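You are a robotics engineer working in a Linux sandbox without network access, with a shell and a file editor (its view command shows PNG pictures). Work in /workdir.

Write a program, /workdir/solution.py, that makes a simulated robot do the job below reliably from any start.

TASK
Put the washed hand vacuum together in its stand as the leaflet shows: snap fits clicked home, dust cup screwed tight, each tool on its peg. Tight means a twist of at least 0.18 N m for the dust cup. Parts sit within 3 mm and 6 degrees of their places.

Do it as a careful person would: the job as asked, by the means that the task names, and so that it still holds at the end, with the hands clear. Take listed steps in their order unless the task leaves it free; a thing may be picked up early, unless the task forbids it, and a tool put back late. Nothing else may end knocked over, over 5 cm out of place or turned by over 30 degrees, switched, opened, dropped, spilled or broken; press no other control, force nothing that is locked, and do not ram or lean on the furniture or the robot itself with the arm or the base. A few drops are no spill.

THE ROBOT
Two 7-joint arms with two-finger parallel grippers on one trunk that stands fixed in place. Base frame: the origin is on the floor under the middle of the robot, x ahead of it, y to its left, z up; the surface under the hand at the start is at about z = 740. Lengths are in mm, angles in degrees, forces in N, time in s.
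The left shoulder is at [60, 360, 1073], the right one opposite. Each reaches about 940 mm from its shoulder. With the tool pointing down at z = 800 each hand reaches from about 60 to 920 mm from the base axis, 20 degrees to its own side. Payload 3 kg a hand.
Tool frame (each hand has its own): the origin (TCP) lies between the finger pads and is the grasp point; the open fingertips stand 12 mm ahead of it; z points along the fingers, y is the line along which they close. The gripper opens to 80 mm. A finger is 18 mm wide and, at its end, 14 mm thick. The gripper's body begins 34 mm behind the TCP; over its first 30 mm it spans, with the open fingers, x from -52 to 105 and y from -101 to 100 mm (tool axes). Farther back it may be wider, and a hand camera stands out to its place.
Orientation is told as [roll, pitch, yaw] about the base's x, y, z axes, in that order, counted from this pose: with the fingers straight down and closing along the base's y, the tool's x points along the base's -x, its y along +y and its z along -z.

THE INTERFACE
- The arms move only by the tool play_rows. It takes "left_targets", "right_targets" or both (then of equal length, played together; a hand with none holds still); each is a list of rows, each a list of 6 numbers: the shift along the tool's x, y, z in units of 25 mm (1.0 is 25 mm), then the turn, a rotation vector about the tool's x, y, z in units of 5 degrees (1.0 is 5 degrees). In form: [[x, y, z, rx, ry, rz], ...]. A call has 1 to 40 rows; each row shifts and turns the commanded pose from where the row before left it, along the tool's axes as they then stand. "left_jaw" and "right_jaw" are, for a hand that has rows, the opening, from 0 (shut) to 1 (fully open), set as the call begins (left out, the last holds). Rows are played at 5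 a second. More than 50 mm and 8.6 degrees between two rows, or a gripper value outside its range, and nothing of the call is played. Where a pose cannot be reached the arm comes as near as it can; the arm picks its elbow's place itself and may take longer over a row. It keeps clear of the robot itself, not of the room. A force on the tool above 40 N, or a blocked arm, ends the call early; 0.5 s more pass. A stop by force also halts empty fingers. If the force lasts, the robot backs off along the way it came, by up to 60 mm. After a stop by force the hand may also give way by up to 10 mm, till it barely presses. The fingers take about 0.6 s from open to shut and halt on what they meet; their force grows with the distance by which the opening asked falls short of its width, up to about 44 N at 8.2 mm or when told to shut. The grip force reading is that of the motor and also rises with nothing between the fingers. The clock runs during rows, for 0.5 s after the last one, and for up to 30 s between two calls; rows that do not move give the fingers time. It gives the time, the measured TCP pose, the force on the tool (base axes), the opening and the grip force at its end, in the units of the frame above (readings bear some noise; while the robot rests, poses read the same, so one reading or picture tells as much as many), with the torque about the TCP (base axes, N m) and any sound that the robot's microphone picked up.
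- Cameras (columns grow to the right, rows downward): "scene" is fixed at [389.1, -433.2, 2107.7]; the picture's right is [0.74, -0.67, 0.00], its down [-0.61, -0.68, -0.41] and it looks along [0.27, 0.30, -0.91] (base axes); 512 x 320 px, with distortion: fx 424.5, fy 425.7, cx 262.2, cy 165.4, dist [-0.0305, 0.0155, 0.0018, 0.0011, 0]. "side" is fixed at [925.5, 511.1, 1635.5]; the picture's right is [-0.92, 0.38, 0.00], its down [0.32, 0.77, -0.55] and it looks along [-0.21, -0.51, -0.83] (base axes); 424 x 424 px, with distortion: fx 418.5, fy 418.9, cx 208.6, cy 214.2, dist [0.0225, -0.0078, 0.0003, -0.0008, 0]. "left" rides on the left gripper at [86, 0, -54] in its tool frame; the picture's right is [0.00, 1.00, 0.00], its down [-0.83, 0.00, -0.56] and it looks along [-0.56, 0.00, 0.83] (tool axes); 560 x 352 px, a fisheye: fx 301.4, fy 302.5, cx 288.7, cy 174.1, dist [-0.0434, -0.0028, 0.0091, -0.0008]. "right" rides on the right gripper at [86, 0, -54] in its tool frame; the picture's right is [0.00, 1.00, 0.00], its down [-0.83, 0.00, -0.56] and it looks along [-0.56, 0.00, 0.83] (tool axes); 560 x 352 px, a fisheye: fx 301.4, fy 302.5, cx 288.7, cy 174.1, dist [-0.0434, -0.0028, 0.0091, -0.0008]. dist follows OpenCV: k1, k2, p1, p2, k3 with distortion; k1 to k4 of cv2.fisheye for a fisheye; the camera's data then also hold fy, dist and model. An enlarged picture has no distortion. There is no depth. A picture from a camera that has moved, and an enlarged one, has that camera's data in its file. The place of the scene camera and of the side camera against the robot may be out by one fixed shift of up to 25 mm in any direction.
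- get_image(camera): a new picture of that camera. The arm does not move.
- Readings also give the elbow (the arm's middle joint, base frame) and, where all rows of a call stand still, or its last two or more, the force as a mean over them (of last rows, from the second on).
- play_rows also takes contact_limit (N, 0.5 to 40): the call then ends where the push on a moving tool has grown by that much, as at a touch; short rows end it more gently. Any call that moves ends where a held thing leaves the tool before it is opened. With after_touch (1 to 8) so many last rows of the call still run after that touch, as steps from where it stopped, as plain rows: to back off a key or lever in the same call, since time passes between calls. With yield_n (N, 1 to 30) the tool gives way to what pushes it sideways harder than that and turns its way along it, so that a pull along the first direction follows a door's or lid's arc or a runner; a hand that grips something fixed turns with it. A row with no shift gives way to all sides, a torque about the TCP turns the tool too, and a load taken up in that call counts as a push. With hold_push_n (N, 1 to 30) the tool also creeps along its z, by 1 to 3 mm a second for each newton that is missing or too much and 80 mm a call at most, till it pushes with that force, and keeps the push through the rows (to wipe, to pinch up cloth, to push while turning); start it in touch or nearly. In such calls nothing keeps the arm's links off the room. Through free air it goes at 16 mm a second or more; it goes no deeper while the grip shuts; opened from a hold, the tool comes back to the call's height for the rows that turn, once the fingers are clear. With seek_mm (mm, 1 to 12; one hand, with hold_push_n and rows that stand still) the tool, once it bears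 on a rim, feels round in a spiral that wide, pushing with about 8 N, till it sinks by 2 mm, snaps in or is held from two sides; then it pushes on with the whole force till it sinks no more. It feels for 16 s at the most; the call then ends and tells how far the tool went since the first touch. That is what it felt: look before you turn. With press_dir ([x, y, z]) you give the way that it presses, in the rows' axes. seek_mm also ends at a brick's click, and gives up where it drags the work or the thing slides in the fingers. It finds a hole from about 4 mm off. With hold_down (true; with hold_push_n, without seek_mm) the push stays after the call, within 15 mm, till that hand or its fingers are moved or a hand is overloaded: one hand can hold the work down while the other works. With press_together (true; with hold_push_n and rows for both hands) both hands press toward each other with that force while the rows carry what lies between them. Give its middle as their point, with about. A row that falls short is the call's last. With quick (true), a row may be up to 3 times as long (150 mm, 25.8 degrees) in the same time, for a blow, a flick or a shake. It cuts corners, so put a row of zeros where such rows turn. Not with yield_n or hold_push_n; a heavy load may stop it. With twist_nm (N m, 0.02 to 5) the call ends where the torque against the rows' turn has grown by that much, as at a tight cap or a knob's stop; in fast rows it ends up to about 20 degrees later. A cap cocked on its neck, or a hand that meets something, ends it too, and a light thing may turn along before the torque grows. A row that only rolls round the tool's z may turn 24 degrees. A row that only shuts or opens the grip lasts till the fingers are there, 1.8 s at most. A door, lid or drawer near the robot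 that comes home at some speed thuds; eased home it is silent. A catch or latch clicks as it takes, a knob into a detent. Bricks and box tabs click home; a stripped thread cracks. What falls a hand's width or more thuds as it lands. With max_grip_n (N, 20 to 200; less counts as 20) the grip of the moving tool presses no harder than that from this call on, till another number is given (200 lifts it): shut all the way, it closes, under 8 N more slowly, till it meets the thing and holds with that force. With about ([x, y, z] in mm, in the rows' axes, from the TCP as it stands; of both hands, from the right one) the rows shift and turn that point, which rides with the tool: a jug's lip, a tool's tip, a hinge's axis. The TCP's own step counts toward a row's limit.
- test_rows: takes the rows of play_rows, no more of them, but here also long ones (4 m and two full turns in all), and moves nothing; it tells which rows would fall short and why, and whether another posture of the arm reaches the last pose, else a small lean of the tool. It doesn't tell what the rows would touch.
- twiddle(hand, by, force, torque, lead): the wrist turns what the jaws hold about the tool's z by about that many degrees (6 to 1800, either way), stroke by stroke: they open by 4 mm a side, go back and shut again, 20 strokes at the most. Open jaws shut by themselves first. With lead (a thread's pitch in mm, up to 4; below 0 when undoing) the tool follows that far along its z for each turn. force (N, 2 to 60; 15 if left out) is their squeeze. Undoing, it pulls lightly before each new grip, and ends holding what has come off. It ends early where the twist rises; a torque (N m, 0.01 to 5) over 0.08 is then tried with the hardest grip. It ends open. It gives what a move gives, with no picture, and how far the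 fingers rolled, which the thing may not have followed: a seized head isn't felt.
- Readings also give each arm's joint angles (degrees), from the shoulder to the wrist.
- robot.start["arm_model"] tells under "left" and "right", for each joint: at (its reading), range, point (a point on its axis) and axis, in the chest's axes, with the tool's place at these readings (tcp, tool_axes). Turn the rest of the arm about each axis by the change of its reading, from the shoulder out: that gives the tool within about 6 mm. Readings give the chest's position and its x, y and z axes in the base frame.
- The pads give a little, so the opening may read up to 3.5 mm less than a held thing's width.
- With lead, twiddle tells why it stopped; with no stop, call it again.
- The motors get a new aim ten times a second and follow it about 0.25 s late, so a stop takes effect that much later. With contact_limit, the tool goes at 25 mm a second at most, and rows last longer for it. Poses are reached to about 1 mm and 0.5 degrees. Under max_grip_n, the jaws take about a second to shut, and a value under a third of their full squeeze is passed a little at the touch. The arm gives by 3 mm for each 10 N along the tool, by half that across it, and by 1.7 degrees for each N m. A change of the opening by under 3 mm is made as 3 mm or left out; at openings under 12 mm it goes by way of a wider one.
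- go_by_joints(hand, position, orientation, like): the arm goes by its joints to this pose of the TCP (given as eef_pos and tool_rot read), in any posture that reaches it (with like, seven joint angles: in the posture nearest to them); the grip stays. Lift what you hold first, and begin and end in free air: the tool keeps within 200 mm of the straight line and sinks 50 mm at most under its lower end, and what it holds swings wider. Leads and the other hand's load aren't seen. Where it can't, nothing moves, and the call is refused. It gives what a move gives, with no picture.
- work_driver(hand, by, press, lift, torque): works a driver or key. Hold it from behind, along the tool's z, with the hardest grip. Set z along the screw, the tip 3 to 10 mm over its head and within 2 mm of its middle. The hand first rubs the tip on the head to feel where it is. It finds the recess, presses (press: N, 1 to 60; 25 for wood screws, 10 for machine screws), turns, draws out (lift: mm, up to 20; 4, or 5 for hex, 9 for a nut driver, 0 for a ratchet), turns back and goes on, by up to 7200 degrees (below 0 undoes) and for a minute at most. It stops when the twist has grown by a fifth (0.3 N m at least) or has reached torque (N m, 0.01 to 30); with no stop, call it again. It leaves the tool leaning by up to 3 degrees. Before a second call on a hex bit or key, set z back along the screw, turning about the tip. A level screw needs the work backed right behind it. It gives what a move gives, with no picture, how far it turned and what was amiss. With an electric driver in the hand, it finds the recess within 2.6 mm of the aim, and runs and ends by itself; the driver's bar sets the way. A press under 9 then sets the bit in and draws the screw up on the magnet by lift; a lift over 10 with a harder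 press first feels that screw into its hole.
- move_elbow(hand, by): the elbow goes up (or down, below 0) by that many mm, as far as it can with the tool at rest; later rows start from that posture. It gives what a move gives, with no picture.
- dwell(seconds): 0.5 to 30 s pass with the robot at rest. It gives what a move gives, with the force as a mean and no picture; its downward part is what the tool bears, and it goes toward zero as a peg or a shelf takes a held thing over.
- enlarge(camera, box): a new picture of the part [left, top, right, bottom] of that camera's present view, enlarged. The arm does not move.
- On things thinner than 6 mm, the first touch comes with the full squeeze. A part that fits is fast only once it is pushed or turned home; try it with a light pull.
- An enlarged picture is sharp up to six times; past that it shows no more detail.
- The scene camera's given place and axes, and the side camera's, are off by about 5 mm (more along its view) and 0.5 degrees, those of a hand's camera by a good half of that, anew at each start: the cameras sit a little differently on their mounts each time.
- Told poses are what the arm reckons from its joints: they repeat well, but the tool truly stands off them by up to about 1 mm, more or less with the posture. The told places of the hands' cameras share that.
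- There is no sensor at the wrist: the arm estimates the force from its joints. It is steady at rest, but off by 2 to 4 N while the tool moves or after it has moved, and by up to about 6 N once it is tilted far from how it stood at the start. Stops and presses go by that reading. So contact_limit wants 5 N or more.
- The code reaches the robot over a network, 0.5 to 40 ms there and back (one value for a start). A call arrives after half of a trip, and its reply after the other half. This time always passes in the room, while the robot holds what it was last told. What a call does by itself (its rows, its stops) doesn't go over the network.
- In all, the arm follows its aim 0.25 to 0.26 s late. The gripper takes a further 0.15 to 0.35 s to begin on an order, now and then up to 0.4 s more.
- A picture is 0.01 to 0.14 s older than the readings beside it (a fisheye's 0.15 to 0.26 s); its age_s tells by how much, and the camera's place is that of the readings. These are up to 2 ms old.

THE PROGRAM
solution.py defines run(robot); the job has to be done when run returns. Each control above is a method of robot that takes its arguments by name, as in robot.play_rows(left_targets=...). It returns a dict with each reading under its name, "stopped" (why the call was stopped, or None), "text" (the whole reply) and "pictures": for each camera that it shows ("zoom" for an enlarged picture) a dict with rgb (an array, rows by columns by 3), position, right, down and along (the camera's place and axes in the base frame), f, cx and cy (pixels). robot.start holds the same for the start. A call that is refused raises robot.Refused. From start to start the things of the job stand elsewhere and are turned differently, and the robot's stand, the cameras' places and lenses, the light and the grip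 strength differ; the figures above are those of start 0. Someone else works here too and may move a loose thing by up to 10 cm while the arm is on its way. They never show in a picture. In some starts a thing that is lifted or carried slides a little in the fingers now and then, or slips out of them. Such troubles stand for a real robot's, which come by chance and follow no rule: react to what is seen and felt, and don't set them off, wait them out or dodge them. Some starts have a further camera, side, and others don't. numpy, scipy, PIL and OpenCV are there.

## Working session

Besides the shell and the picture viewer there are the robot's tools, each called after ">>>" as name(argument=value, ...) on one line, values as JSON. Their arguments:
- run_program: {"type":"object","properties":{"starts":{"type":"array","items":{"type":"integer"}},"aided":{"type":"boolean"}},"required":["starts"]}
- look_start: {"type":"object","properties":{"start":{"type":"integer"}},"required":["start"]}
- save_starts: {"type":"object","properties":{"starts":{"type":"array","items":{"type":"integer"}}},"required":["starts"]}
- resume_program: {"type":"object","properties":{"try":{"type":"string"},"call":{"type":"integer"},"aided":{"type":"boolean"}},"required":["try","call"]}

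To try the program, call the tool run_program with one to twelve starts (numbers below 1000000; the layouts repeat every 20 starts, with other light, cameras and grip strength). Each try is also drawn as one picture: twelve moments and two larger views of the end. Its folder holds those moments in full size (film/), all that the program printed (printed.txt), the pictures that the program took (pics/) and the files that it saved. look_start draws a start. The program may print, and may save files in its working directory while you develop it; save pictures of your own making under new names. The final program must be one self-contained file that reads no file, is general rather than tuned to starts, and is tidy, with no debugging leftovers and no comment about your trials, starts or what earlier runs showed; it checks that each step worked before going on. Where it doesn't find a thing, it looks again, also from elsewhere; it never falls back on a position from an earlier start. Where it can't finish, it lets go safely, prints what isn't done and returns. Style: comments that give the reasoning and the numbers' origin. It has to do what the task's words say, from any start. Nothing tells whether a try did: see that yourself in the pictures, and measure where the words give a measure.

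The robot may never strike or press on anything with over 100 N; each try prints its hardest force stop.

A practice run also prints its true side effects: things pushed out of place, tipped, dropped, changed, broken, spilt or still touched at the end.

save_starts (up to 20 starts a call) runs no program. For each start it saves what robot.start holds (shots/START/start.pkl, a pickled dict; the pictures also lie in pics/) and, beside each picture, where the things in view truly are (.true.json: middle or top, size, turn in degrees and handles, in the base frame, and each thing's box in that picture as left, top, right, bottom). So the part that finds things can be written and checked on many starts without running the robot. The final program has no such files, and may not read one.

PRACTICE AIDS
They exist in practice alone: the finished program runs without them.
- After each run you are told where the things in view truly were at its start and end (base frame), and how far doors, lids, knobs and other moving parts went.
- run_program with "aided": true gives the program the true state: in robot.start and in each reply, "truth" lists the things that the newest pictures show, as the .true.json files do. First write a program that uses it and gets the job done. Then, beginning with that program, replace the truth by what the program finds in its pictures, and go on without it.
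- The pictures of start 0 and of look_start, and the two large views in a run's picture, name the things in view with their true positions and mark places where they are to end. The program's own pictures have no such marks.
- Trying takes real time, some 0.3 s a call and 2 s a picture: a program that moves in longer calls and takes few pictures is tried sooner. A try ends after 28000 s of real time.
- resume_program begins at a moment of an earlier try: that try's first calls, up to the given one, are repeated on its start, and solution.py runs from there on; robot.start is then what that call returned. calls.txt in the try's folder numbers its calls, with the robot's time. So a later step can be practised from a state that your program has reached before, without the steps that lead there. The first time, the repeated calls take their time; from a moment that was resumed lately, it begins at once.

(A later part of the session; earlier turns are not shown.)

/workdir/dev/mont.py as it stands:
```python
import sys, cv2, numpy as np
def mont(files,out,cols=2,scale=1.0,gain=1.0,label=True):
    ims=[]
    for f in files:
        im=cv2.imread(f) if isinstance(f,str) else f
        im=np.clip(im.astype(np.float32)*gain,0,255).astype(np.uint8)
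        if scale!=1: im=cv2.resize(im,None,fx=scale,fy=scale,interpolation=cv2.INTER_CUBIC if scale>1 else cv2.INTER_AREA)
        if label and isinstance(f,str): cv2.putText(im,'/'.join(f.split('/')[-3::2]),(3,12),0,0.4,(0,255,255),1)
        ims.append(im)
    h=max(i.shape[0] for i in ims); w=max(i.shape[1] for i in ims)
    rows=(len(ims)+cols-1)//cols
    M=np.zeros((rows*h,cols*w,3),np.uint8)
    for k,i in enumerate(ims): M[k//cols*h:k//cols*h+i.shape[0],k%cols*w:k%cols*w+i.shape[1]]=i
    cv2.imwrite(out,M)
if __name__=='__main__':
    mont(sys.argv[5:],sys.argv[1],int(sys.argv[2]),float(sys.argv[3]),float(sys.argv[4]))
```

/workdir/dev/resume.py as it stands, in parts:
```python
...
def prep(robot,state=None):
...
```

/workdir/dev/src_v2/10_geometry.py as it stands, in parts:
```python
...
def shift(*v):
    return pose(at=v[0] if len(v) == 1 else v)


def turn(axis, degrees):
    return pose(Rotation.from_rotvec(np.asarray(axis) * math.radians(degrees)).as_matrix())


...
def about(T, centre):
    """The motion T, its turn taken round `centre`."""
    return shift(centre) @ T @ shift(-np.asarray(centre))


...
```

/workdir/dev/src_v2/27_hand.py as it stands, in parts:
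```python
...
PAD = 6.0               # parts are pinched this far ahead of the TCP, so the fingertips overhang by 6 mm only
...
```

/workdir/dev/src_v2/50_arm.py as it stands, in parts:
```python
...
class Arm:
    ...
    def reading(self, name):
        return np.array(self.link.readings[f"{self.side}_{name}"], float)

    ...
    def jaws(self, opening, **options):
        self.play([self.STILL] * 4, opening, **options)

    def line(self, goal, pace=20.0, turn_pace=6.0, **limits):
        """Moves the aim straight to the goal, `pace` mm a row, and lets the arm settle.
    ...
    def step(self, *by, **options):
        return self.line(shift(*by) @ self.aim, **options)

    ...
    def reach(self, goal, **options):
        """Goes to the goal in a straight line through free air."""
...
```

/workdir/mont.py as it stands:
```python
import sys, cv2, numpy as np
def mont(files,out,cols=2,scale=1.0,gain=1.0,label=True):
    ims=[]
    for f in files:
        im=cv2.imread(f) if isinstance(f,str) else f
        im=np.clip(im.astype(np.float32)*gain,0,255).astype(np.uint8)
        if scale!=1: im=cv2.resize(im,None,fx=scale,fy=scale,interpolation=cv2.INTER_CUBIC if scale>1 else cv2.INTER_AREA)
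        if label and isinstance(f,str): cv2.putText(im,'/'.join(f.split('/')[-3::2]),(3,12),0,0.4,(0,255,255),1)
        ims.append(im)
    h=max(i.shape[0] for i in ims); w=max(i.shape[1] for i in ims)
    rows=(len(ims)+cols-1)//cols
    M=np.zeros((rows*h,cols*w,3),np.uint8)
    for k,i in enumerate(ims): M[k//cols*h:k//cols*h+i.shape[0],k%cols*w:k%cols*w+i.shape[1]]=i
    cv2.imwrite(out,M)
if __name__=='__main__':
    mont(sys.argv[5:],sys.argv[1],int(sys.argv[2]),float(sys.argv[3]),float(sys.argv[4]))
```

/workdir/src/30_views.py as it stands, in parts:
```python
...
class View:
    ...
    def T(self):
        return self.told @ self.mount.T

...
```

```bash
cd /workdir; cat src/27_hand.py src/50_arm.py; cat dev/resume.py; cat dev/exp.py; cat build.sh
```

```text
# ======================================================================================
# The hand's own shape, in its tool frame
# ======================================================================================

DOWN = pose(np.diag([-1.0, 1.0, -1.0]))     # the tool at roll, pitch and yaw zero
PAD = 6.0               # parts are pinched this far ahead of the TCP, so the fingertips overhang by 6 mm only
CAMERA = np.array([86.0, 0, -54])
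MOUNT_SLACK = np.array([3, 3, 5, 0.006, 0.006, 0.006])      # a hand camera's told error: mm, then radians

# Boxes as [low corner, high corner]: the palm, a bracket, the camera and its rod.
BODY_BOXES = np.array([[[-22, -101, -108], [22, 101, -34]], [[-52, -17, -82], [-22, 17, -44]],
                       [[72, -15, -82], [110, 15, -44]], [[22, -8, -98], [80, 8, -64]]], float)
# One finger from its pad's face outward: it grows wider and thicker toward the palm.
FINGER_BOXES = np.array([[[-9, 0, -6.5], [9, 14, 12]], [[-10.5, 3, -22], [10.5, 22, -6.5]],
                         [[-13, 3, -34], [13, 27, -22]]], float)
# Balls as (x, y, z, radius) for the wrist. The arms are mirror images, so its bump is on both sides here.
WRIST_BALLS = np.array([[0, 0, -125, 48], [-38, 38, -128, 36], [-38, -38, -128, 36], [0, 0, -170, 52], [0, 0, -215, 52]])


def finger_boxes(opening):
    one = FINGER_BOXES + (0, opening / 2, 0)
    return np.concatenate([one, np.sort(one * (1, -1, 1), axis=1)])


def box_balls(boxes, spacing, margin):
    """Small balls all over the boxes' faces; their radius is the distance to keep."""
    balls = []
    for low, high in boxes:
        marks = [np.linspace(a, b, math.ceil((b - a) / spacing) + 1) for a, b in zip(low, high)]
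        grid = np.stack(np.meshgrid(*marks), -1).reshape(-1, 3)
        faces = grid[np.any(np.isclose(grid, low) | np.isclose(grid, high), 1)]
        balls.append(np.c_[faces, np.full(len(faces), margin)])
    return np.concatenate(balls)


@functools.lru_cache(maxsize=None)
def hand_balls(opening):
    """The whole hand. Parts are known to about 1 mm; the body, far from the pinch, gets more room."""
    return np.concatenate([box_balls(finger_boxes(opening), 6, 1.2), box_balls(BODY_BOXES, 11, 5),
                           WRIST_BALLS + (0, 0, 0, 5)])


def placed(balls, poses):
    """Balls given in the tool frame, at each of the tool's poses."""
    centres = balls[:, :3] @ poses[:, :3, :3].transpose(0, 2, 1) + poses[:, None, :3, 3]
    return np.concatenate([centres, np.broadcast_to(balls[:, 3:], (*centres.shape[:2], 1))], 2)


def gaps(balls, others):
    """The room between each of the balls and each of the others."""
    return np.linalg.norm(balls[..., None, :3] - others[:, :3], axis=-1) - balls[..., 3:] - others[:, 3]


def raised(T, mm):
    return shift(0, 0, mm) @ T


# ======================================================================================
# Driving the arms
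# ======================================================================================

TOUCH = 8       # N: a guarded move ends here, clear of the force reading's 4 N of drift


class Link:
    """The line to the robot. It keeps the latest readings and all that the microphone has heard."""

    def __init__(self, robot):
        self.robot, self.readings, self.sounds = robot, robot.start, []

    def call(self, control, **arguments):
        try:
            reply = getattr(self.robot, control)(**{key: value for key, value in arguments.items() if value is not None})
        except self.robot.Refused as refusal:
            raise Trouble(f"{control} was refused: {refusal}") from None
        if "left_eef_pos" in reply:
            self.readings = reply
        for line in reply["text"].splitlines():
            if line.startswith("heard:"):
                self.sounds += line[6:].replace(",", " ").split()
        return reply


class Arm:
    STILL = [0.0] * 6

    def __init__(self, link, side):
        start = link.robot.start
        self.link, self.side, self.outward = link, side, 1 if side == "left" else -1
        self.chain = Chain(start["arm_model"][side], pose(np.transpose(start["chest axes"]), start["chest position"]),
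                           self.outward)
        self.aim = self.T       # the pose last commanded
        self.mount = Mount()
        self.first_view = View(start["pictures"][side], self.mount, self.T, self.opening)
        self.held, self.grip = None, None       # the part's name, and its pose in the tool
        self.least_opening = 0                  # jaws that shut farther have lost it

    def reading(self, name):
        return np.array(self.link.readings[f"{self.side}_{name}"], float)

    @property
    def T(self):
        return pose(Rotation.from_euler("xyz", self.reading("tool_rot"), degrees=True).as_matrix(),
                    self.reading("eef_pos")) @ DOWN

    @property
    def joints(self):
        return self.reading("joint angles")

    @property
    def force(self):
        return self.reading("wrist_force")

    @property
    def opening(self):
        return float(self.reading("gripper_width"))

    @property
    def load(self):
        # The foam goes oval between the pads. Taken for round, it would seem farther off than it is.
        squeeze = np.clip(round(2 * SHAPES["foam"].radius - 0.4 - self.opening), 0, 6) if self.held == "foam" else 0
        return Thing(self.held, self.T @ self.grip, squeeze)

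    def balls(self):
        """The hand and what it holds, in the tool frame."""
        balls = hand_balls(round(self.opening))
        if self.held:
            balls = np.concatenate([balls, np.c_[apply(self.grip, SHAPES[self.held].skin[:200]), np.full(200, 3)]])
        return balls

    def play(self, rows, opening=None, **options):
        """Plays rows; gives the reason if they were stopped."""
        if opening is not None:
            options[self.side + "_jaw"] = float(np.clip(opening / 80, 0, 1))
        for k in range(0, len(rows), 40):
            stopped = self.link.call("play_rows", **{self.side + "_targets": rows[k:k + 40]}, **options)["stopped"]
            if stopped:
                return stopped
        return None

    def jaws(self, opening, **options):
        self.play([self.STILL] * 4, opening, **options)

    def line(self, goal, pace=20.0, turn_pace=6.0, **limits):
        """Moves the aim straight to the goal, `pace` mm a row, and lets the arm settle.

        The joints move in steps that leave the tool some 0.3 mm to either side of its aim. Correcting
        by the readings would only add a second such error, so the rows count from the aim.
        """
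        start = self.aim
        mm, degrees = apart(start, goal)
        count = max(1, math.ceil(mm / pace), math.ceil(degrees / turn_pace))
        marks = [between(start, goal, k / count) for k in range(count + 1)]
        steps = [inverse(a) @ b for a, b in zip(marks, marks[1:])]
        rows = [np.r_[T[:3, 3] / 25, np.degrees(rotvec(T[:3, :3])) / 5].tolist() for T in steps]
        stopped = self.play(rows + [self.STILL] * 3, **limits)
        self.aim = goal
        if stopped:     # the aim then lies on the line, as far along as the tool got
            way, got = (np.r_[T[:3, 3] - start[:3, 3], 50 * rotvec(start[:3, :3].T @ T[:3, :3])] for T in (goal, self.T))
            self.aim = between(start, goal, way @ got / (way @ way)) if way @ way > 1 else self.T
        return stopped

    def step(self, *by, **options):
        return self.line(shift(*by) @ self.aim, **options)

    def must_go_on(self, stopped):
        """Whether a move is to be taken up again after this stop. Soft parts seem to leave the tool when they don't."""
        if stopped and "left the tool" not in stopped:
            raise Trouble(f"the {self.side} arm was {stopped}")
        if self.held and self.opening < self.least_opening:
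            name, self.held = self.held, None
            raise Trouble(f"the {name} slipped out of the fingers")
        return bool(stopped)

    def reach(self, goal, **options):
        """Goes to the goal in a straight line through free air."""
        for _ in range(4):
            if max(apart(self.aim, goal)) > 0.05 and self.must_go_on(self.line(goal, **options)):
                continue
            if max(apart(self.T, goal)) < 1.3:
                return
            self.aim = self.T       # more than the joints' steps explain: the robot's aim isn't the one reckoned here
        if max(apart(self.T, goal)) > 4:
            raise Trouble(f"the {self.side} arm falls short of its goal")

    def hop(self, goal, posture):
        """Goes to the goal by the joints, ending in about that posture."""
        R = (goal @ DOWN)[:3, :3]
        yaw = math.atan2(R[1, 0], R[0, 0])
        rest = turn(Z, -math.degrees(yaw))[:3, :3] @ R      # taken apart this way, a level tool is no special case
        angles = np.degrees([math.atan2(-rest[1, 2], rest[1, 1]), math.atan2(-rest[2, 0], rest[0, 0]), yaw])
        for _ in range(3):
            try:
                stopped = self.link.call("go_by_joints", hand=self.side, position=goal[:3, 3].tolist(),
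                                         orientation=angles.tolist(), like=posture.tolist())["stopped"]
            except Trouble:     # refused: over a short hop the straight line is nearly the same way
                return self.reach(goal, contact_limit=2 * TOUCH)
            self.aim = self.T if stopped else goal
            if not self.must_go_on(stopped):
                return

    def look(self, points=None):
        """A picture from this hand's camera: all of it, or enlarged round the given points."""
        if points is None:
            picture = self.link.call("get_image", camera=self.side)["pictures"][self.side]
        else:
            # The camera rides with the tool, so the first picture tells where in the frame a point is.
            uv = self.first_view.pixels(apply(self.first_view.tool @ inverse(self.T), points))
            size = np.array(self.first_view.rgb.shape[1::-1])
            low, high = np.clip(uv.min(0), 0, size), np.clip(uv.max(0), 0, size)
            half = np.clip((high - low).max() / 2 + 15, 45, size[1] // 2 - 1)
            middle = np.clip((low + high) / 2, half, size - half)
            box = [int(v) for v in (*(middle - half), *(middle + half))]
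            picture = self.link.call("enlarge", camera=self.side, box=box)["pictures"]["zoom"]
        return View(picture, self.mount, self.T, self.opening)



import pickle as _pk2
def prep(robot,state=None):
    old=_pk2.load(open('/workdir/shots/9/start.pkl','rb'))
    st=dict(robot.start)
    for k in ('arm_model','chest axes','chest position'): st.setdefault(k,old[k])
    st['pictures']={h:robot.get_image(camera=h)['pictures'][h] for h in('left','right')}
    robot.start=st
    job=Job(robot)
    if state:
        n,things,seated,mounts,tight=_pk2.load(open('/workdir/runs/'+state,'rb'))
        job.bench.things={k:Thing(*v) for k,v in things.items()}; job.bench.seated=list(seated); job.tight,job.bench.screwed,job.link.sounds=tight; job.bench.begun=bool(seated)
        for a,m in zip(job.arms,mounts): a.mount.T=m
    return job

def run(robot):
    job=prep(robot,'066_start3007/state0243.pkl'); b=job.bench
    for a in job.arms: a.look().paints()
    b.things['ring']=Thing('ring',b.seat('ring')); b.lost['ring']=b.seat('ring')[:3,3]
    job.secure('ring'); print(b.seated)
#!/bin/bash
cd /workdir
python - "$@" <<'P'
import glob,sys
parts=[open(f).read().strip('\n') for f in sorted(glob.glob('src/[0-9]*.py'))]
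s=parts[0]+'\n'+'\n\n\n'.join(parts[1:])+'\n'
for extra in sys.argv[1:]: s+=open('dev/%s.py'%extra).read()
compile(s,'solution.py','exec'); open('solution.py','w').write(s)
P
```

View /workdir/runs/068_start3018/film/06_768s.png

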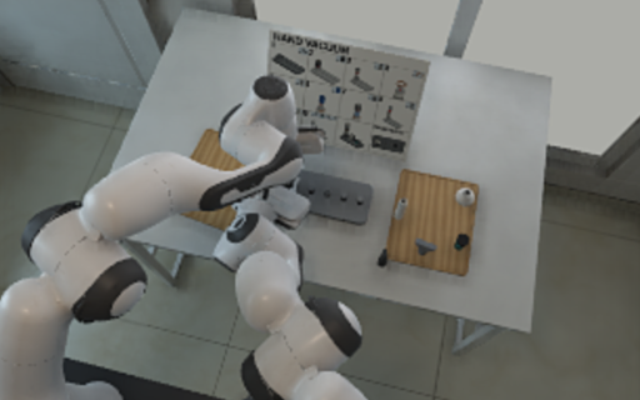

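```bash
cd /workdir; cat > dev/exp.py <<'E'

def run(robot):
    import cv2
    s=robot.start
    print({k:v for k,v in s.items() if k not in('pictures','text','arm_model','truth')})
    for c in ('scene','side','left','right'):
        try:
            r=robot.get_image(camera=c)
        except Exception as e: print(c,e); continue
        if c=='left': print([(t.get('name'),t.get('middle')) for t in r.get('truth',[])])
    job=prep(robot,'068_start3018/state0433.pkl')
    for c in ('scene','side'):
        try:
            p=robot.get_image(camera=c)['pictures'][c]
        except Exception as e: continue
        d=np.array([690,80,950.])-np.array(p['position'])
        u=p['cx']+p['f']*d@np.array(p['right'])/(d@np.array(p['along'])); v=p['cy']+p['f']*d@np.array(p['down'])/(d@np.array(p['along']))
        h=85
        robot.enlarge(camera=c,box=[int(max(u-h,0)),int(max(v-h,0)),int(u+h),int(min(v+h,319))])
E
./build.sh debug resume exp
```

```text
(no output)
```

>>> resume_program(try="068_start3018", call=507, aided=true)

```text
start 3018: the program ran to its end; ended at 869 s after 10 calls; force stops 0; side effects: vac motor is still touched; vac cup is still touched; picture: runs/069_start3018/film.png
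truly, at the start (base frame, mm): battery pack middle [798.0, 293.0, 780.0], turned -98.0 degrees; sealing ring middle [700.0, 205.0, 760.0], turned -98.0 degrees; foam sleeve middle [629.0, 280.0, 764.0], turned 157.0 degrees; mesh strainer middle [616.0, 217.0, 768.0], turned -98.0 degrees; extension tube middle [720.0, -250.0, 796.0], turned 93.0 degrees; crevice nozzle middle [582.0, -231.0, 782.0], turned 22.0 degrees; dusting brush middle [672.0, -420.0, 772.0], turned -74.0 degrees; mattress nozzle middle [635.0, -328.0, 775.0], turned -10.0 degrees; motor unit middle [717.0, 330.0, 770.0], turned 4.0 degrees; pleated filter middle [817.0, 200.0, 758.0], turned 69.0 degrees; dust cup middle [800.0, -270.0, 770.0], turned 88.0 degrees; nose cone middle [813.0, -416.0, 765.0], turned -20.0 degrees; vacuum parts tray middle [707.0, 255.0, 751.0], turned -98.0 degrees; vacuum stand middle [728.0, -30.0, 763.0], turned -90.0 degrees; nozzle tray middle [728.0, -342.0, 745.0], turned -90.0 degrees
truly, at the end (base frame, mm): battery pack middle [729.0, 65.0, 795.0], turned -126.0 degrees; sealing ring middle [729.0, 62.0, 876.0], turned -110.0 degrees; extension tube middle [720.0, -250.0, 796.0], turned 93.0 degrees; crevice nozzle middle [582.0, -231.0, 782.0], turned 22.0 degrees; dusting brush middle [672.0, -420.0, 772.0], turned -74.0 degrees; mattress nozzle middle [635.0, -328.0, 775.0], turned -10.0 degrees; motor unit middle [729.0, 63.0, 860.0], turned 124.0 degrees; dust cup middle [729.0, 61.0, 919.0], turned -102.0 degrees; nose cone middle [813.0, -416.0, 765.0], turned -20.0 degrees; vacuum stand middle [729.0, -30.0, 763.0], turned -90.0 degrees; vacuum parts tray middle [712.0, 253.0, 751.0], turned -98.0 degrees; vacuum leaflet middle [984.0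, -30.0, 873.0], turned -91.0 degrees; nozzle tray middle [728.0, -342.0, 745.0], turned -90.0 degrees
{'stopped': None, 'clock': 868.7, 'left_eef_pos': [729.3, 64.6, 937.0], 'left_tool_rot': [-1.0, -0.7, 14.6], 'left_wrist_force': [-2.2, 1.2, 13.7], 'left_mean force': [-1.98, 1.27, 13.71], 'left_torque': [-0.27, 0.05, 0.15], 'left_gripper_width': 57.4, 'left_grip_force': 0.1, 'left_joint angles': [23.3, 39.9, 0.5, 80.1, 0.0, 58.9, 38.3], 'left_elbow': [304.0, 253.9, 1263.1], 'right_eef_pos': [723.6, 65.1, 832.6], 'right_tool_rot': [-7.6, 85.5, 157.3], 'right_wrist_force': [6.0, -4.7, 1.5], 'right_mean force': [6.07, -4.69, 1.48], 'right_torque': [0.31, 0.27, 0.64], 'right_gripper_width': 48.3, 'right_grip_force': 19.5, 'right_joint angles': [55.0, 61.6, -16.7, 79.4, -101.3, 58.1, -33.7], 'right_elbow': [259.8, -114.8, 1153.8], "left joints allow a turn about the tool's z of": [270.0, -90.0], 'chest position': [-0.2, -0.1, 1073.1], 'chest axes': [[1.0, 0.0, 0.0003], [0.0, 1.0, 0.0], [-0.0003, 0.0, 1.0]]}
[('battery pack', None), ('sealing ring', None), ('foam sleeve', None), ('mesh strainer', None), ('extension tube', None), ('crevice nozzle', None), ('dusting brush', None), ('mattress nozzle', None), ('motor unit', None), ('pleated filter', None), ('dust cup', None), ('nose cone', None), ('vacuum stand', None), ('vacuum parts tray', None), ('vacuum leaflet', None), ('nozzle tray', None)]
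```

```bash
cd /workdir; ls runs/069_start3018/pics; python dev/mont.py /tmp/m.png 3 1 1.3 runs/069_start3018/pics/*zoom.png $(ls runs/069_start3018/pics/*left.png | tail -1) $(ls runs/069_start3018/pics/*right.png | tail -1)
```

```text
559_scene.json
559_scene.png
560_side.json
560_side.png
561_left.json
561_left.png
562_right.json
562_right.png
563_left.json
563_left.png
564_right.json
564_right.png
565_scene.json
565_scene.png
566_zoom.json
566_zoom.png
567_side.json
567_side.png
568_zoom.json
568_zoom.png
```

View /tmp/m.png

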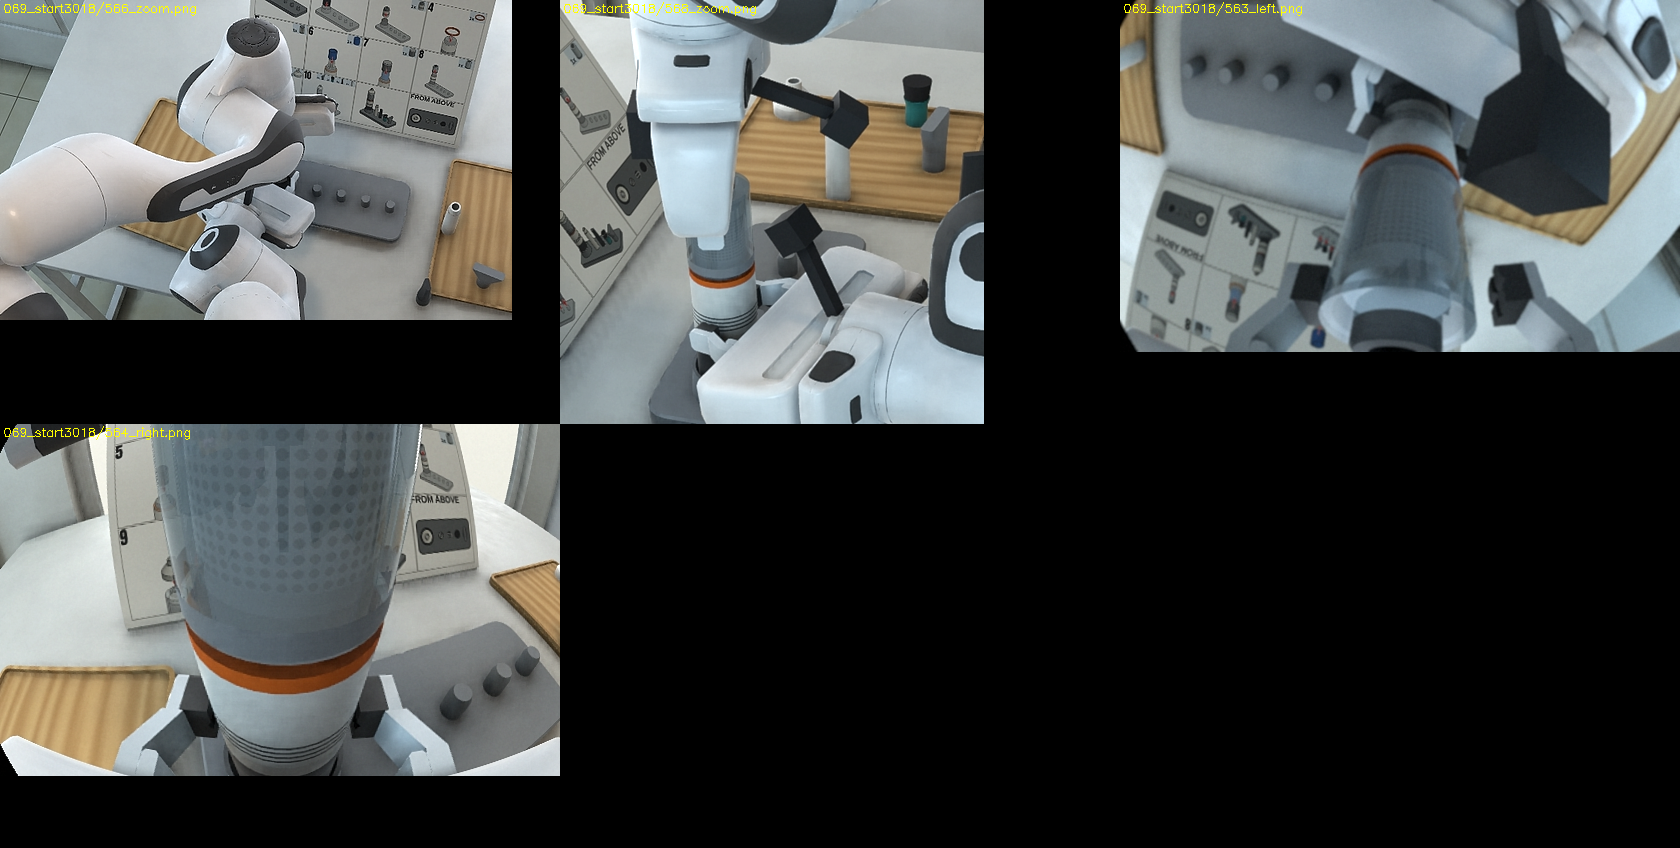

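```bash
cd /workdir; grep -n "screwed" src/*.py; sed -n 1,60p src/60_bench.py; cat dev/debug.py | head -70; cat > dev/exp.py <<'E'

def run(robot):
    job=prep(robot,'068_start3018/state0433.pkl'); L,R=job.arms
    def tr(tag):
        r=robot.get_image(camera='right')
        o=[]
        for t in r.get('truth',[]):
            if t['name'] in('dust cup','motor unit'): o.append({k:v for k,v in t.items() if k not in('box','size','size_mm','box_px')})
        print(tag,o,L.T[:3,3].round(1),L.force,R.T[:3,3].round(1),R.force)
    tr('start')
    L.jaws(70); L.aim=L.T; tr('open 70')
    start=L.T
    for k in range(2):
        L.jaws(0,max_grip_n=30); L.step(0,0,-3)
        print(L.line(L.aim@turn(Z,75)@shift(0,0,.8),turn_pace=3,twist_nm=.3)); tr('turned')
        L.jaws(70); L.aim=L.T; tr('open')
        L.reach(start,pace=5,turn_pace=8); tr('back')
    L.jaws(0,max_grip_n=30); L.step(0,0,-3)
    print(L.line(L.aim@turn(Z,102)@shift(0,0,1.1),turn_pace=3,twist_nm=.3)); tr('turned')
    L.jaws(57.4); L.aim=L.T; L.jaws(67.4); tr('67')
    robot.get_image(camera='left')
    print(L.step(0,0,48,contact_limit=16)); print(job.link.readings['text']); tr('up')
E
./build.sh debug resume exp
```

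```text
src/00_head.py:4:filter, hole down (click); foam sleeve; mesh strainer; dust cup (screwed tight); nose cone (click); the
src/60_bench.py:18:        self.screwed = 0.0      # degrees that the cup has been turned since it was put on
src/60_bench.py:42:        return raised(T, -CUP_THREAD * min(self.screwed / 360, 1)) if name == "cup" else T
src/80_job.py:252:            self.tight, self.bench.screwed = False, 0.0
src/80_job.py:421:        # A part that has clicked home or is screwed tight is never taken up again: the whole vacuum would come along.
src/80_job.py:500:            bench.screwed += apart(before, turner.aim)[1]
src/80_job.py:504:            if bench.screwed > 720:
src/80_job.py:561:            + ["the cup isn't screwed tight"] * (not self.tight)
# ======================================================================================
# The map of the table
# ======================================================================================

class Bench:
    # A rating is the share of edges found times the match of colours. A thing's true pose rates 0.2 to
    # 0.6. Empty places rate under 0.15, a wrong pose of the right thing up to 0.25, and a white part
    # on the leaflet's lines up to 0.35.
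    FOUND, LIKELY, SURE = 0.14, 0.3, 0.42

    def __init__(self):
        self.things = {}        # by name: the stand, the trays, the ring's boss, and each part that isn't in a hand
        self.wanted = [*PARTS]  # the parts that haven't been given up on
        self.seated = []        # the parts that are in their places
        self.suspects = set()   # those of them that a picture has since failed to show there
        self.begun = False      # whether anything has been picked up yet
        self.ratings = {}       # by name: how a part rated when it was found
        self.screwed = 0.0      # degrees that the cup has been turned since it was put on
        self.refuted = []       # things that a close look didn't find where the map had them
        self.used_eyes = []     # where a camera has been to check on something: (the thing's name, the place)
        self.lost = {}          # by name: where a part was when it left the fingers unasked

    def others(self, thing):
        """What may hide a thing."""
        return [t for t in self.things.values() if t.name not in (thing.name, "tray")
                and np.linalg.norm(t.centre - thing.centre) < t.shape.bound + thing.shape.bound + 120]

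    def loose(self):
        return [name for name in PARTS if name in self.things and name not in self.seated]

    def missing(self):
        return [name for name in self.wanted if name not in self.things]

    def supports(self):
        return [t for t in self.things.values() if t.name in FLOORS]

    def seat(self, name):
        """Where the part belongs: on its peg, or on the axis of what it goes onto."""
        T = self.things["stand"].T @ shift(PEG_X.get(name, SOCKET_X), 0, PARTS[name].seat)
        if PARTS[name].onto != "stand":
            T[:2, 3] = self.things[PARTS[name].onto].centre[:2]
        return raised(T, -CUP_THREAD * min(self.screwed / 360, 1)) if name == "cup" else T

    def due(self):
        """The part whose turn it is."""
        return next((name for name in self.wanted if name not in self.seated), None)

    def clearance(self, balls, skip=()):
        """For each set of balls (n, m, 4), the least room between it and anything on the map."""
        points, radius = balls[..., :3].reshape(-1, 3), balls[..., 3].ravel()
        gap = points[:, 2] - TABLE_Z
        low, high = points.min(0) - radius.max() - 20, points.max(0) + radius.max() + 20
        for name, thing in self.things.items():
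            centre, bound = thing.centre, thing.shape.bound
            if name not in skip and np.all((centre + bound > low) & (centre - bound < high)):
                near = np.flatnonzero(points[:, 2] - radius < thing.skin[:, 2].max() + 20)
                near = near[np.linalg.norm(points[near] - centre, axis=1) - radius[near] < bound + 20]
                gap[near] = np.minimum(gap[near], thing.distance(points[near]))
        return (gap - radius).reshape(balls.shape[:2]).min(1)


# ---- debug ----
import time as _time, traceback as _tb, pickle as _pk
_NAMES={'battery pack':'battery','motor unit':'motor','sealing ring':'ring','pleated filter':'filter','foam sleeve':'foam','mesh strainer':'strainer','dust cup':'cup','nose cone':'cone','extension tube':'tube','crevice nozzle':'crevice','dusting brush':'brush','mattress nozzle':'mattress','vacuum stand':'stand'}
_truth={}; _n=[0,0]; _f=[None]; _job=[None]
def _log(*a):
    if _f[0] is None: _f[0]=open('log.txt','w')
    print(*a,file=_f[0],flush=True)
def _r(v,d=1): return np.round(np.asarray(v,float),d).tolist()
_call=Link.call
def _dcall(self,control,**a):
    _n[0]+=1
    try: r=_call(self,control,**a)
    except Trouble as e: _log(_n[0],control,'REFUSED',e,a); raise
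    for t in r.get('truth') or []: _truth[_NAMES.get(t['name'])]=t
    if 'left_eef_pos' in r:
        h=a.get('hand') or ('left' if 'left_targets' in a else 'right')
        extra=[l for l in r['text'].split('\n') if l.startswith('heard')]
        _log(_n[0],control[:4],h[0],'n%d'%len(a.get(h+'_targets',[])),r[h+'_eef_pos'],_r(r[h+'_tool_rot'],1),'F',r[h+'_wrist_force'],'Tz',r[h+'_torque'][2],'w',r[h+'_gripper_width'],r[h+'_grip_force'],(r['stopped'] or '')[:110],*extra, *([_r(np.array(r[h+'_joint angles'])-a['like'],0)] if 'like' in a and np.abs(np.array(r[h+'_joint angles'])-a['like']).max()>5 else []))
    return r
Link.call=_dcall
_refit=refit
def refit(thing,views,slack,others=(),axes=np.eye(3),starts=()):
    T0=thing.T; c0=thing.centre
    share=_refit(thing,views,slack,others,axes,starts); _n[1]+=1
    t=_truth.get(thing.name)
    _log('   fit',_n[1],thing.name,'share %.2f'%share,'at',_r(thing.centre),'tilt %.1f'%angle(thing.axis,Z),'moved',_r(thing.centre-c0),'%.1f deg'%apart(T0,thing.T)[1],*(['| truth',_r(t['centre'],0),t['tilt'],'err',_r(thing.centre-t['centre'])] if t else []))
    v=views[-1]; im=(255*(v.rgb[...,::-1]/255.)**.7).astype(np.uint8).copy()
    for u,w in v.pixels(apply(thing.T,thing.shape.edge_at[visible_edges(thing,v,others)]))[::2]: cv2.circle(im,(int(round(u*16)),int(round(w*16))),12,(0,255,0),-1,cv2.LINE_AA,4)
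    cv2.putText(im,'%d %s %.2f'%(_n[1],thing.name,share),(5,20),0,.7,(0,255,255),2)
    cv2.imwrite('fit%03d.jpg'%_n[1],im)
    _pk.dump((thing.name,T0,thing.T,[(cv2.imencode('.png',v.rgb)[1],{k:x for k,x in v.picture.items() if k!='rgb'},v.mount.T,v.tool,v.opening) for v in views],slack,[(o.name,o.T) for o in others if o is not thing],axes,t),open('fit%03d.pkl'%_n[1],'wb'))
    return share
def _wrap(name):
    f=getattr(Job,name)
    def g(self,*a,**k):
        _job[0]=self
        _log('>>',name,*[x if isinstance(x,str) else x.side for x in a if isinstance(x,(str,Arm))],*['%s cost %.1f rise %d %d grasp %s'%(x.name,x.cost,x.source.rise,x.target.rise,_r(np.r_[x.grasp.T[:3,3],x.grasp.T[:3,2]],2)) for x in a if isinstance(x,Move)],'cpu %.0f'%_time.process_time())
        try: r=f(self,*a,**k)
        except Trouble as e: _log('!! TROUBLE in',name,e); raise
        if isinstance(r,(bool,np.bool_)): _log('<<',name,r)
        if name=='survey':
            for n,t in self.bench.things.items(): _log('   map',n,_r(t.centre),round(angle(t.axis,Z)),*([_r(t.centre-_truth[n]['centre'])] if n in _truth else []))
        if name in('survey','install','screw_cup'):
            _pk.dump((_n[0],{k:(t.name,t.T) for k,t in self.bench.things.items()},self.bench.seated,[a.mount.T for a in self.arms],(self.tight,self.bench.screwed,self.link.sounds)),open('state%04d.pkl'%_n[0],'wb'))
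        return r
    setattr(Job,name,g)
for _m in 'survey check_ends check_seated search secure take put_down insert press tamp install screw_cup recover shove'.split(): _wrap(_m)
```

>>> resume_program(try="068_start3018", call=507, aided=true)

```text
start 3018: the program ran to its end; ended at 917 s after 33 calls; force stops 0; side effects: vac motor is still touched; vac cup is still touched; picture: runs/070_start3018/film.png
truly, at the start (base frame, mm): battery pack middle [798.0, 293.0, 780.0], turned -98.0 degrees; sealing ring middle [700.0, 205.0, 760.0], turned -98.0 degrees; foam sleeve middle [629.0, 280.0, 764.0], turned 157.0 degrees; mesh strainer middle [616.0, 217.0, 768.0], turned -98.0 degrees; extension tube middle [720.0, -250.0, 796.0], turned 93.0 degrees; crevice nozzle middle [582.0, -231.0, 782.0], turned 22.0 degrees; dusting brush middle [672.0, -420.0, 772.0], turned -74.0 degrees; mattress nozzle middle [635.0, -328.0, 775.0], turned -10.0 degrees; motor unit middle [717.0, 330.0, 770.0], turned 4.0 degrees; pleated filter middle [817.0, 200.0, 758.0], turned 69.0 degrees; dust cup middle [800.0, -270.0, 770.0], turned 88.0 degrees; nose cone middle [813.0, -416.0, 765.0], turned -20.0 degrees; vacuum parts tray middle [707.0, 255.0, 751.0], turned -98.0 degrees; vacuum stand middle [728.0, -30.0, 763.0], turned -90.0 degrees; nozzle tray middle [728.0, -342.0, 745.0], turned -90.0 degrees
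truly, at the end (base frame, mm): battery pack middle [729.0, 64.0, 798.0], turned -126.0 degrees; sealing ring middle [729.0, 61.0, 879.0], turned -110.0 degrees; extension tube middle [720.0, -250.0, 796.0], turned 93.0 degrees; crevice nozzle middle [582.0, -231.0, 782.0], turned 22.0 degrees; dusting brush middle [672.0, -420.0, 772.0], turned -74.0 degrees; mattress nozzle middle [635.0, -328.0, 775.0], turned -10.0 degrees; motor unit middle [729.0, 62.0, 863.0], turned 124.0 degrees; dust cup middle [728.0, 60.0, 922.0], turned -114.0 degrees; nose cone middle [813.0, -416.0, 765.0], turned -20.0 degrees; vacuum stand middle [729.0, -30.0, 763.0], turned -90.0 degrees; vacuum parts tray middle [712.0, 253.0, 751.0], turned -98.0 degrees; vacuum leaflet middle [984.0, -30.0, 873.0], turned -91.0 degrees; nozzle tray middle [728.0, -342.0, 745.0], turned -90.0 degrees
: 3, 'foot_top_z': [881.0, 956.0]}] [730.1  67.  936.2] [ 1.5  1.  -0.6] [720.1  66.1 832.9] [-4.2 -5.5  4.7]
back [{'name': 'motor unit', 'centre': [730.0, 61.0, 860.0], 'yaw': 124.0, 'tilt': 3, 'foot_top_z': [817.0, 902.0]}, {'name': 'dust cup', 'centre': [731.0, 58.0, 919.0], 'yaw': -102.0, 'tilt': 3, 'foot_top_z': [881.0, 956.0]}] [729.2  67.2 936.8] [-3.   0.8 18.8] [723.6  63.9 832.5] [ 5.  -5.5  2.4]
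stopped in row 6 (left hand): the torque grew by the amount asked; the commanded pose is now the measured one
turned [{'name': 'motor unit', 'centre': [729.0, 65.0, 859.0], 'yaw': 125.0, 'tilt': 1, 'foot_top_z': [818.0, 901.0]}, {'name': 'dust cup', 'centre': [728.0, 64.0, 918.0], 'yaw': -115.0, 'tilt': 1, 'foot_top_z': [882.0, 954.0]}] [729.2  64.  937.4] [-1.1 -1.6  0.6] [722.2  66.6 831.9] [ 0.4 -1.4  1.4]
67 [{'name': 'motor unit', 'centre': [729.0, 61.0, 860.0], 'yaw': 124.0, 'tilt': 3, 'foot_top_z': [817.0, 902.0]}, {'name': 'dust cup', 'centre': [730.0, 59.0, 919.0], 'yaw': -114.0, 'tilt': 3, 'foot_top_z': [881.0, 956.0]}] [730.   66.8 936.8] [-1.9  3.4 -0.5] [723.1  64.4 832.1] [-2.  -7.1  3.2]
stopped in row 2 (left hand): the force on the tool changed by as much as was asked; the commanded pose now lies on the row's line, as far along as the tool got
clock: 916.6
left_eef_pos: [729.1, 68.3, 940.4]
left_tool_rot: [0.3, -0.2, 2.1]
left_wrist_force: [-2.1, -2.8, -5.5]
left_torque: [0.43, -0.3, 0.24]
left_gripper_width: 67.3
left_grip_force: 0.1
left_joint angles: [21.8, 39.9, 2.4, 79.3, -2.1, 60.8, 26.8]
left_elbow: [306.0, 258.0, 1263.1]
right_eef_pos: [722.6, 64.7, 835.0]
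right_tool_rot: [-6.5, 86.1, 158.0]
right_wrist_force: [-2.2, -1.7, 2.0]
right_torque: [0.0, 0.61, 0.38]
right_gripper_width: 48.3
right_grip_force: 20.3
right_joint angles: [55.4, 61.4, -16.9, 79.6, -101.1, 58.8, -33.7]
right_elbow: [258.8, -114.0, 1155.1]
left joints allow a turn about the tool's z of: [250.0, -100.0]
chest position: [0.2, -0.1, 1073.1]
chest axes: [[1.0, 0.0, -0.0001], [0.0, 1.0, 0.0], [0.0001, 0.0, 1.0]]
stopped in row 2 (left hand): the force on the tool changed by as much as was asked; the commanded pose now lies on the row's line, as far along as the tool got
up [{'name': 'motor unit', 'centre': [729.0, 62.0, 863.0], 'yaw': 124.0, 'tilt': 2, 'foot_top_z': [820.0, 905.0]}, {'name': 'dust cup', 'centre': [728.0, 60.0, 922.0], 'yaw': -114.0, 'tilt': 2, 'foot_top_z': [884.0, 959.0]}] [729.1  68.3 940.4] [-2.1 -2.8 -5.5] [722.6  64.7 835. ] [-2.2 -1.7  2. ]
```

```bash
cd /workdir; sed -e "s/'name': //g; s/'centre': //g; s/, 'foot_top_z': \[[0-9., ]*\]//g" runs/070_start3018/printed.txt | head -14 | cut -c1-260; grep -n '"cup"\|cup=' src/25_catalogue.py src/26_parts.py; sed -n 1,32p src/26_parts.py; python dev/mont.py /tmp/m.png 2 1.5 1.4 $(ls runs/070_start3018/pics/*left.png | tail -1) $(ls runs/070_start3018/pics/*right.png | tail -1)
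```

```text
start [{'motor unit', [729.0, 63.0, 860.0], 'yaw': 124.0, 'tilt': 2}, {'dust cup', [730.0, 61.0, 919.0], 'yaw': -102.0, 'tilt': 2}] [729.3  64.6 937. ] [-2.2  1.2 13.7] [723.6  65.1 832.6] [ 6.  -4.7  1.5]
open 70 [{'motor unit', [730.0, 61.0, 860.0], 'yaw': 124.0, 'tilt': 3}, {'dust cup', [731.0, 58.0, 919.0], 'yaw': -102.0, 'tilt': 3}] [729.2  67.3 936.7] [-2.6  2.9 -0.7] [723.5  64.1 832.9] [ 3.9 -5.2  1.8]
None
turned [{'motor unit', [728.0, 65.0, 859.0], 'yaw': 124.0, 'tilt': 1}, {'dust cup', [728.0, 64.0, 917.0], 'yaw': -177.0, 'tilt': 1}] [728.3  63.5 936.6] [-6.4 -3.1 19. ] [722.2  66.5 831.9] [4.7 0.1 1.3]
open [{'motor unit', [725.0, 64.0, 860.0], 'yaw': 125.0, 'tilt': 3}, {'dust cup', [722.0, 62.0, 918.0], 'yaw': -176.0, 'tilt': 3}] [730.1  66.6 936.5] [ 0.7  0.9 -0.1] [720.1  65.8 832.8] [-2.5 -7.4  4.3]
back [{'motor unit', [729.0, 62.0, 860.0], 'yaw': 124.0, 'tilt': 4}, {'dust cup', [730.0, 58.0, 919.0], 'yaw': -102.0, 'tilt': 4}] [729.1  66.7 936.6] [-1.9 -1.9 15.5] [722.7  65.4 832.7] [ 3.3 -3.4  2. ]
None
turned [{'motor unit', [728.0, 65.0, 859.0], 'yaw': 124.0, 'tilt': 1}, {'dust cup', [727.0, 64.0, 917.0], 'yaw': -177.0, 'tilt': 1}] [727.8  63.8 936.5] [-6.2 -4.6 23.3] [722.   66.7 832. ] [ 3.9 -0.6  1.3]
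open [{'motor unit', [725.0, 64.0, 860.0], 'yaw': 125.0, 'tilt': 3}, {'dust cup', [722.0, 63.0, 918.0], 'yaw': -177.0, 'tilt': 3}] [730.1  67.  936.2] [ 1.5  1.  -0.6] [720.1  66.1 832.9] [-4.2 -5.5  4.7]
back [{'motor unit', [730.0, 61.0, 860.0], 'yaw': 124.0, 'tilt': 3}, {'dust cup', [731.0, 58.0, 919.0], 'yaw': -102.0, 'tilt': 3}] [729.2  67.2 936.8] [-3.   0.8 18.8] [723.6  63.9 832.5] [ 5.  -5.5  2.4]
stopped in row 6 (left hand): the torque grew by the amount asked; the commanded pose is now the measured one
turned [{'motor unit', [729.0, 65.0, 859.0], 'yaw': 125.0, 'tilt': 1}, {'dust cup', [728.0, 64.0, 918.0], 'yaw': -115.0, 'tilt': 1}] [729.2  64.  937.4] [-1.1 -1.6  0.6] [722.2  66.6 831.9] [ 0.4 -1.4  1.4]
67 [{'motor unit', [729.0, 61.0, 860.0], 'yaw': 124.0, 'tilt': 3}, {'dust cup', [730.0, 59.0, 919.0], 'yaw': -114.0, 'tilt': 3}] [730.   66.8 936.8] [-1.9  3.4 -0.5] [723.1  64.4 832.1] [-2.  -7.1  3.2]
stopped in row 2 (left hand): the force on the tool changed by as much as was asked; the commanded pose now lies on the row's line, as far along as the tool got
src/25_catalogue.py:31:    cup=[(21.7, 0, "dark"), (24.7, 0, "dark"), (24.7, 7, "grey"), (24.7, 62.7, "grey"), (14, 62.7, "grey"),
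src/26_parts.py:15:    cup=Part("strainer", 142, 51, 45, False, (50, 40, 28, 18)),
src/26_parts.py:16:    cone=Part("cup", 201, 10, 10, True, (8.5, 35.5)),
# onto: what the part is lined up with. seat: height of its foot over the stand's underside when it is
# home. travel: how far above that it first reaches over what is there. snug: how far above that it
# meets the rim that it has to get past. snaps: it has to be pressed. pinches: heights on the part at
# which the pads may take it, best first; a second number is the heading along which the fingers must
# close on a flat nozzle, a third how much shallower they take one that lies flat. The low pinches
# are for a part that has fallen.
Part = namedtuple("Part", "onto seat travel snug snaps pinches")
PARTS = dict(       # in the leaflet's order; the tools from the outermost peg in, so none is reached over
    battery=Part("stand", 20, 26, 26, False, (46, 36, 26, 16)),
    motor=Part("battery", 78, 10, 10, True, (48, 38, 28, 18)),
    ring=Part("motor", 133, 27, 15, False, (-0.5,)),
    filter=Part("motor", 148, 12, 12, True, (24, 17, 31, 10)),
    foam=Part("filter", 148, 40, 40, False, (30, 22)),
    strainer=Part("foam", 148, 40, 36, False, (34, 24, 12)),
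    cup=Part("strainer", 142, 51, 45, False, (50, 40, 28, 18)),
    cone=Part("cup", 201, 10, 10, True, (8.5, 35.5)),
    mattress=Part("stand", 20, 21, 21, False, ((56, 90), (56, 0), (55, 0, 6), (12, 0), (12, 90))),
    brush=Part("stand", 20, 21, 21, False, (40, 15)),
    crevice=Part("stand", 20, 21, 21, False, ((70, 0), (58, 0), (76, 0), (50, 90, 4), (14, 0), (14, 90))),
    tube=Part("stand", 20, 21, 21, False, (72, 91.5, 56, 36, 16)))
SOFT = ("ring", "foam")     # they are pinched lightly, and they fit either way up
CUP_THREAD = 4.0        # mm: the thread's pitch, and about how far the cup sinks from its first turn to tight

TABLE_Z = 740.0
FLOORS = dict(tray=6, stand=20)                 # how high things stand on these
BOSS_SEAT = 12                                  # the ring waits on a boss, this far over its tray's floor
WORK_AREA = ((450, 990), (-620, 620))           # x and y of the table before the robot
IN_REACH = ((450, 990), (-764, 764))            # a part that falls may roll farther
APRON = 150                                     # this far before the stand's middle, the table's edge is still 50 mm off
OVERHEAD = 865.0                                # above this, no loose part can be met (the tube is 100 mm tall)
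```

View /tmp/m.png

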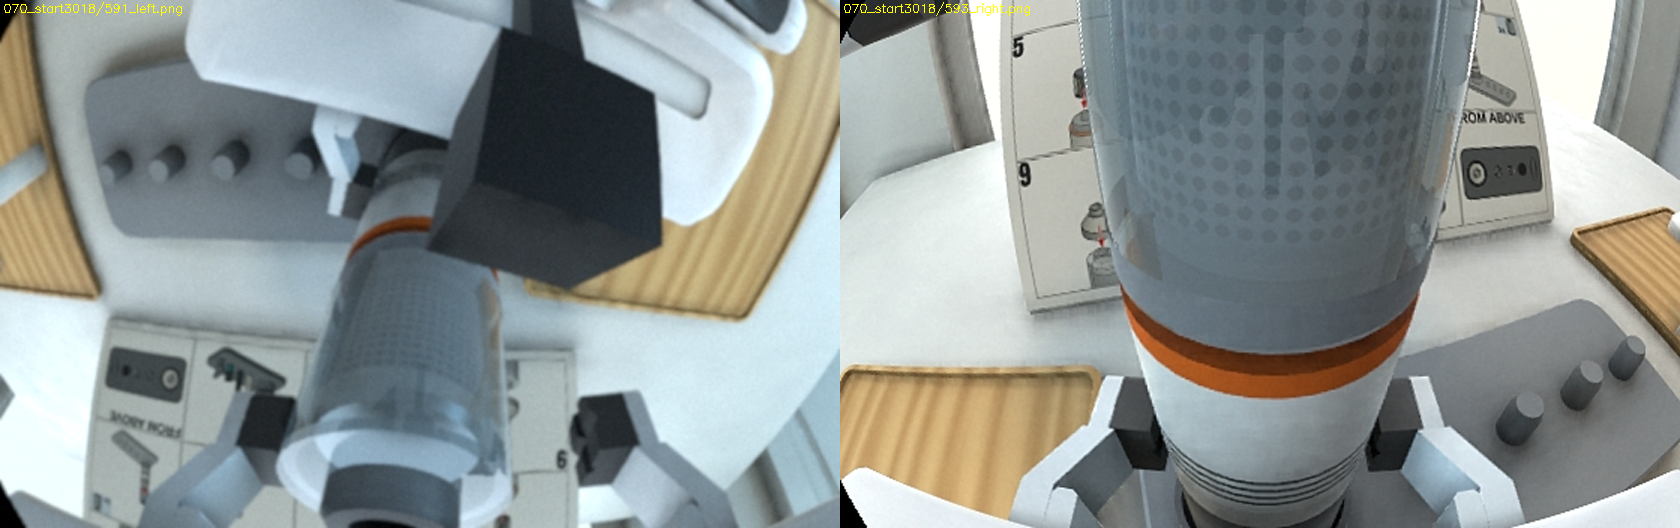

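```bash
cd /workdir; cat > dev/exp.py <<'E'

def run(robot):
    job=prep(robot,'068_start3018/state0433.pkl'); L,R=job.arms
    def tr(tag):
        r=robot.get_image(camera='right')
        o=[(t['centre'],t['yaw'],t['tilt']) for t in r.get('truth',[]) if t['name'] in('dust cup',)]
        print(tag,o,L.T[:3,3].round(1),L.force,L.reading('torque'),L.opening,L.reading('grip_force'),'|',R.force,R.reading('torque'),job.link.sounds[3:])
    L.jaws(64); L.aim=L.T; tr('open')
    home=L.aim
    L.step(0,0,-8,pace=2,contact_limit=25); tr('down')
    L.line(home,pace=2,contact_limit=25); tr('back')
    for ax in (Y,X):
      for d in (12,-12):
        L.line(home@about(turn(ax,d),PAD*Z),turn_pace=2,contact_limit=20); tr('tilt %s %d'%(ax,d))
        L.line(home,turn_pace=2,contact_limit=20); tr('back')
E
./build.sh debug resume exp
```

```text
(no output)
```

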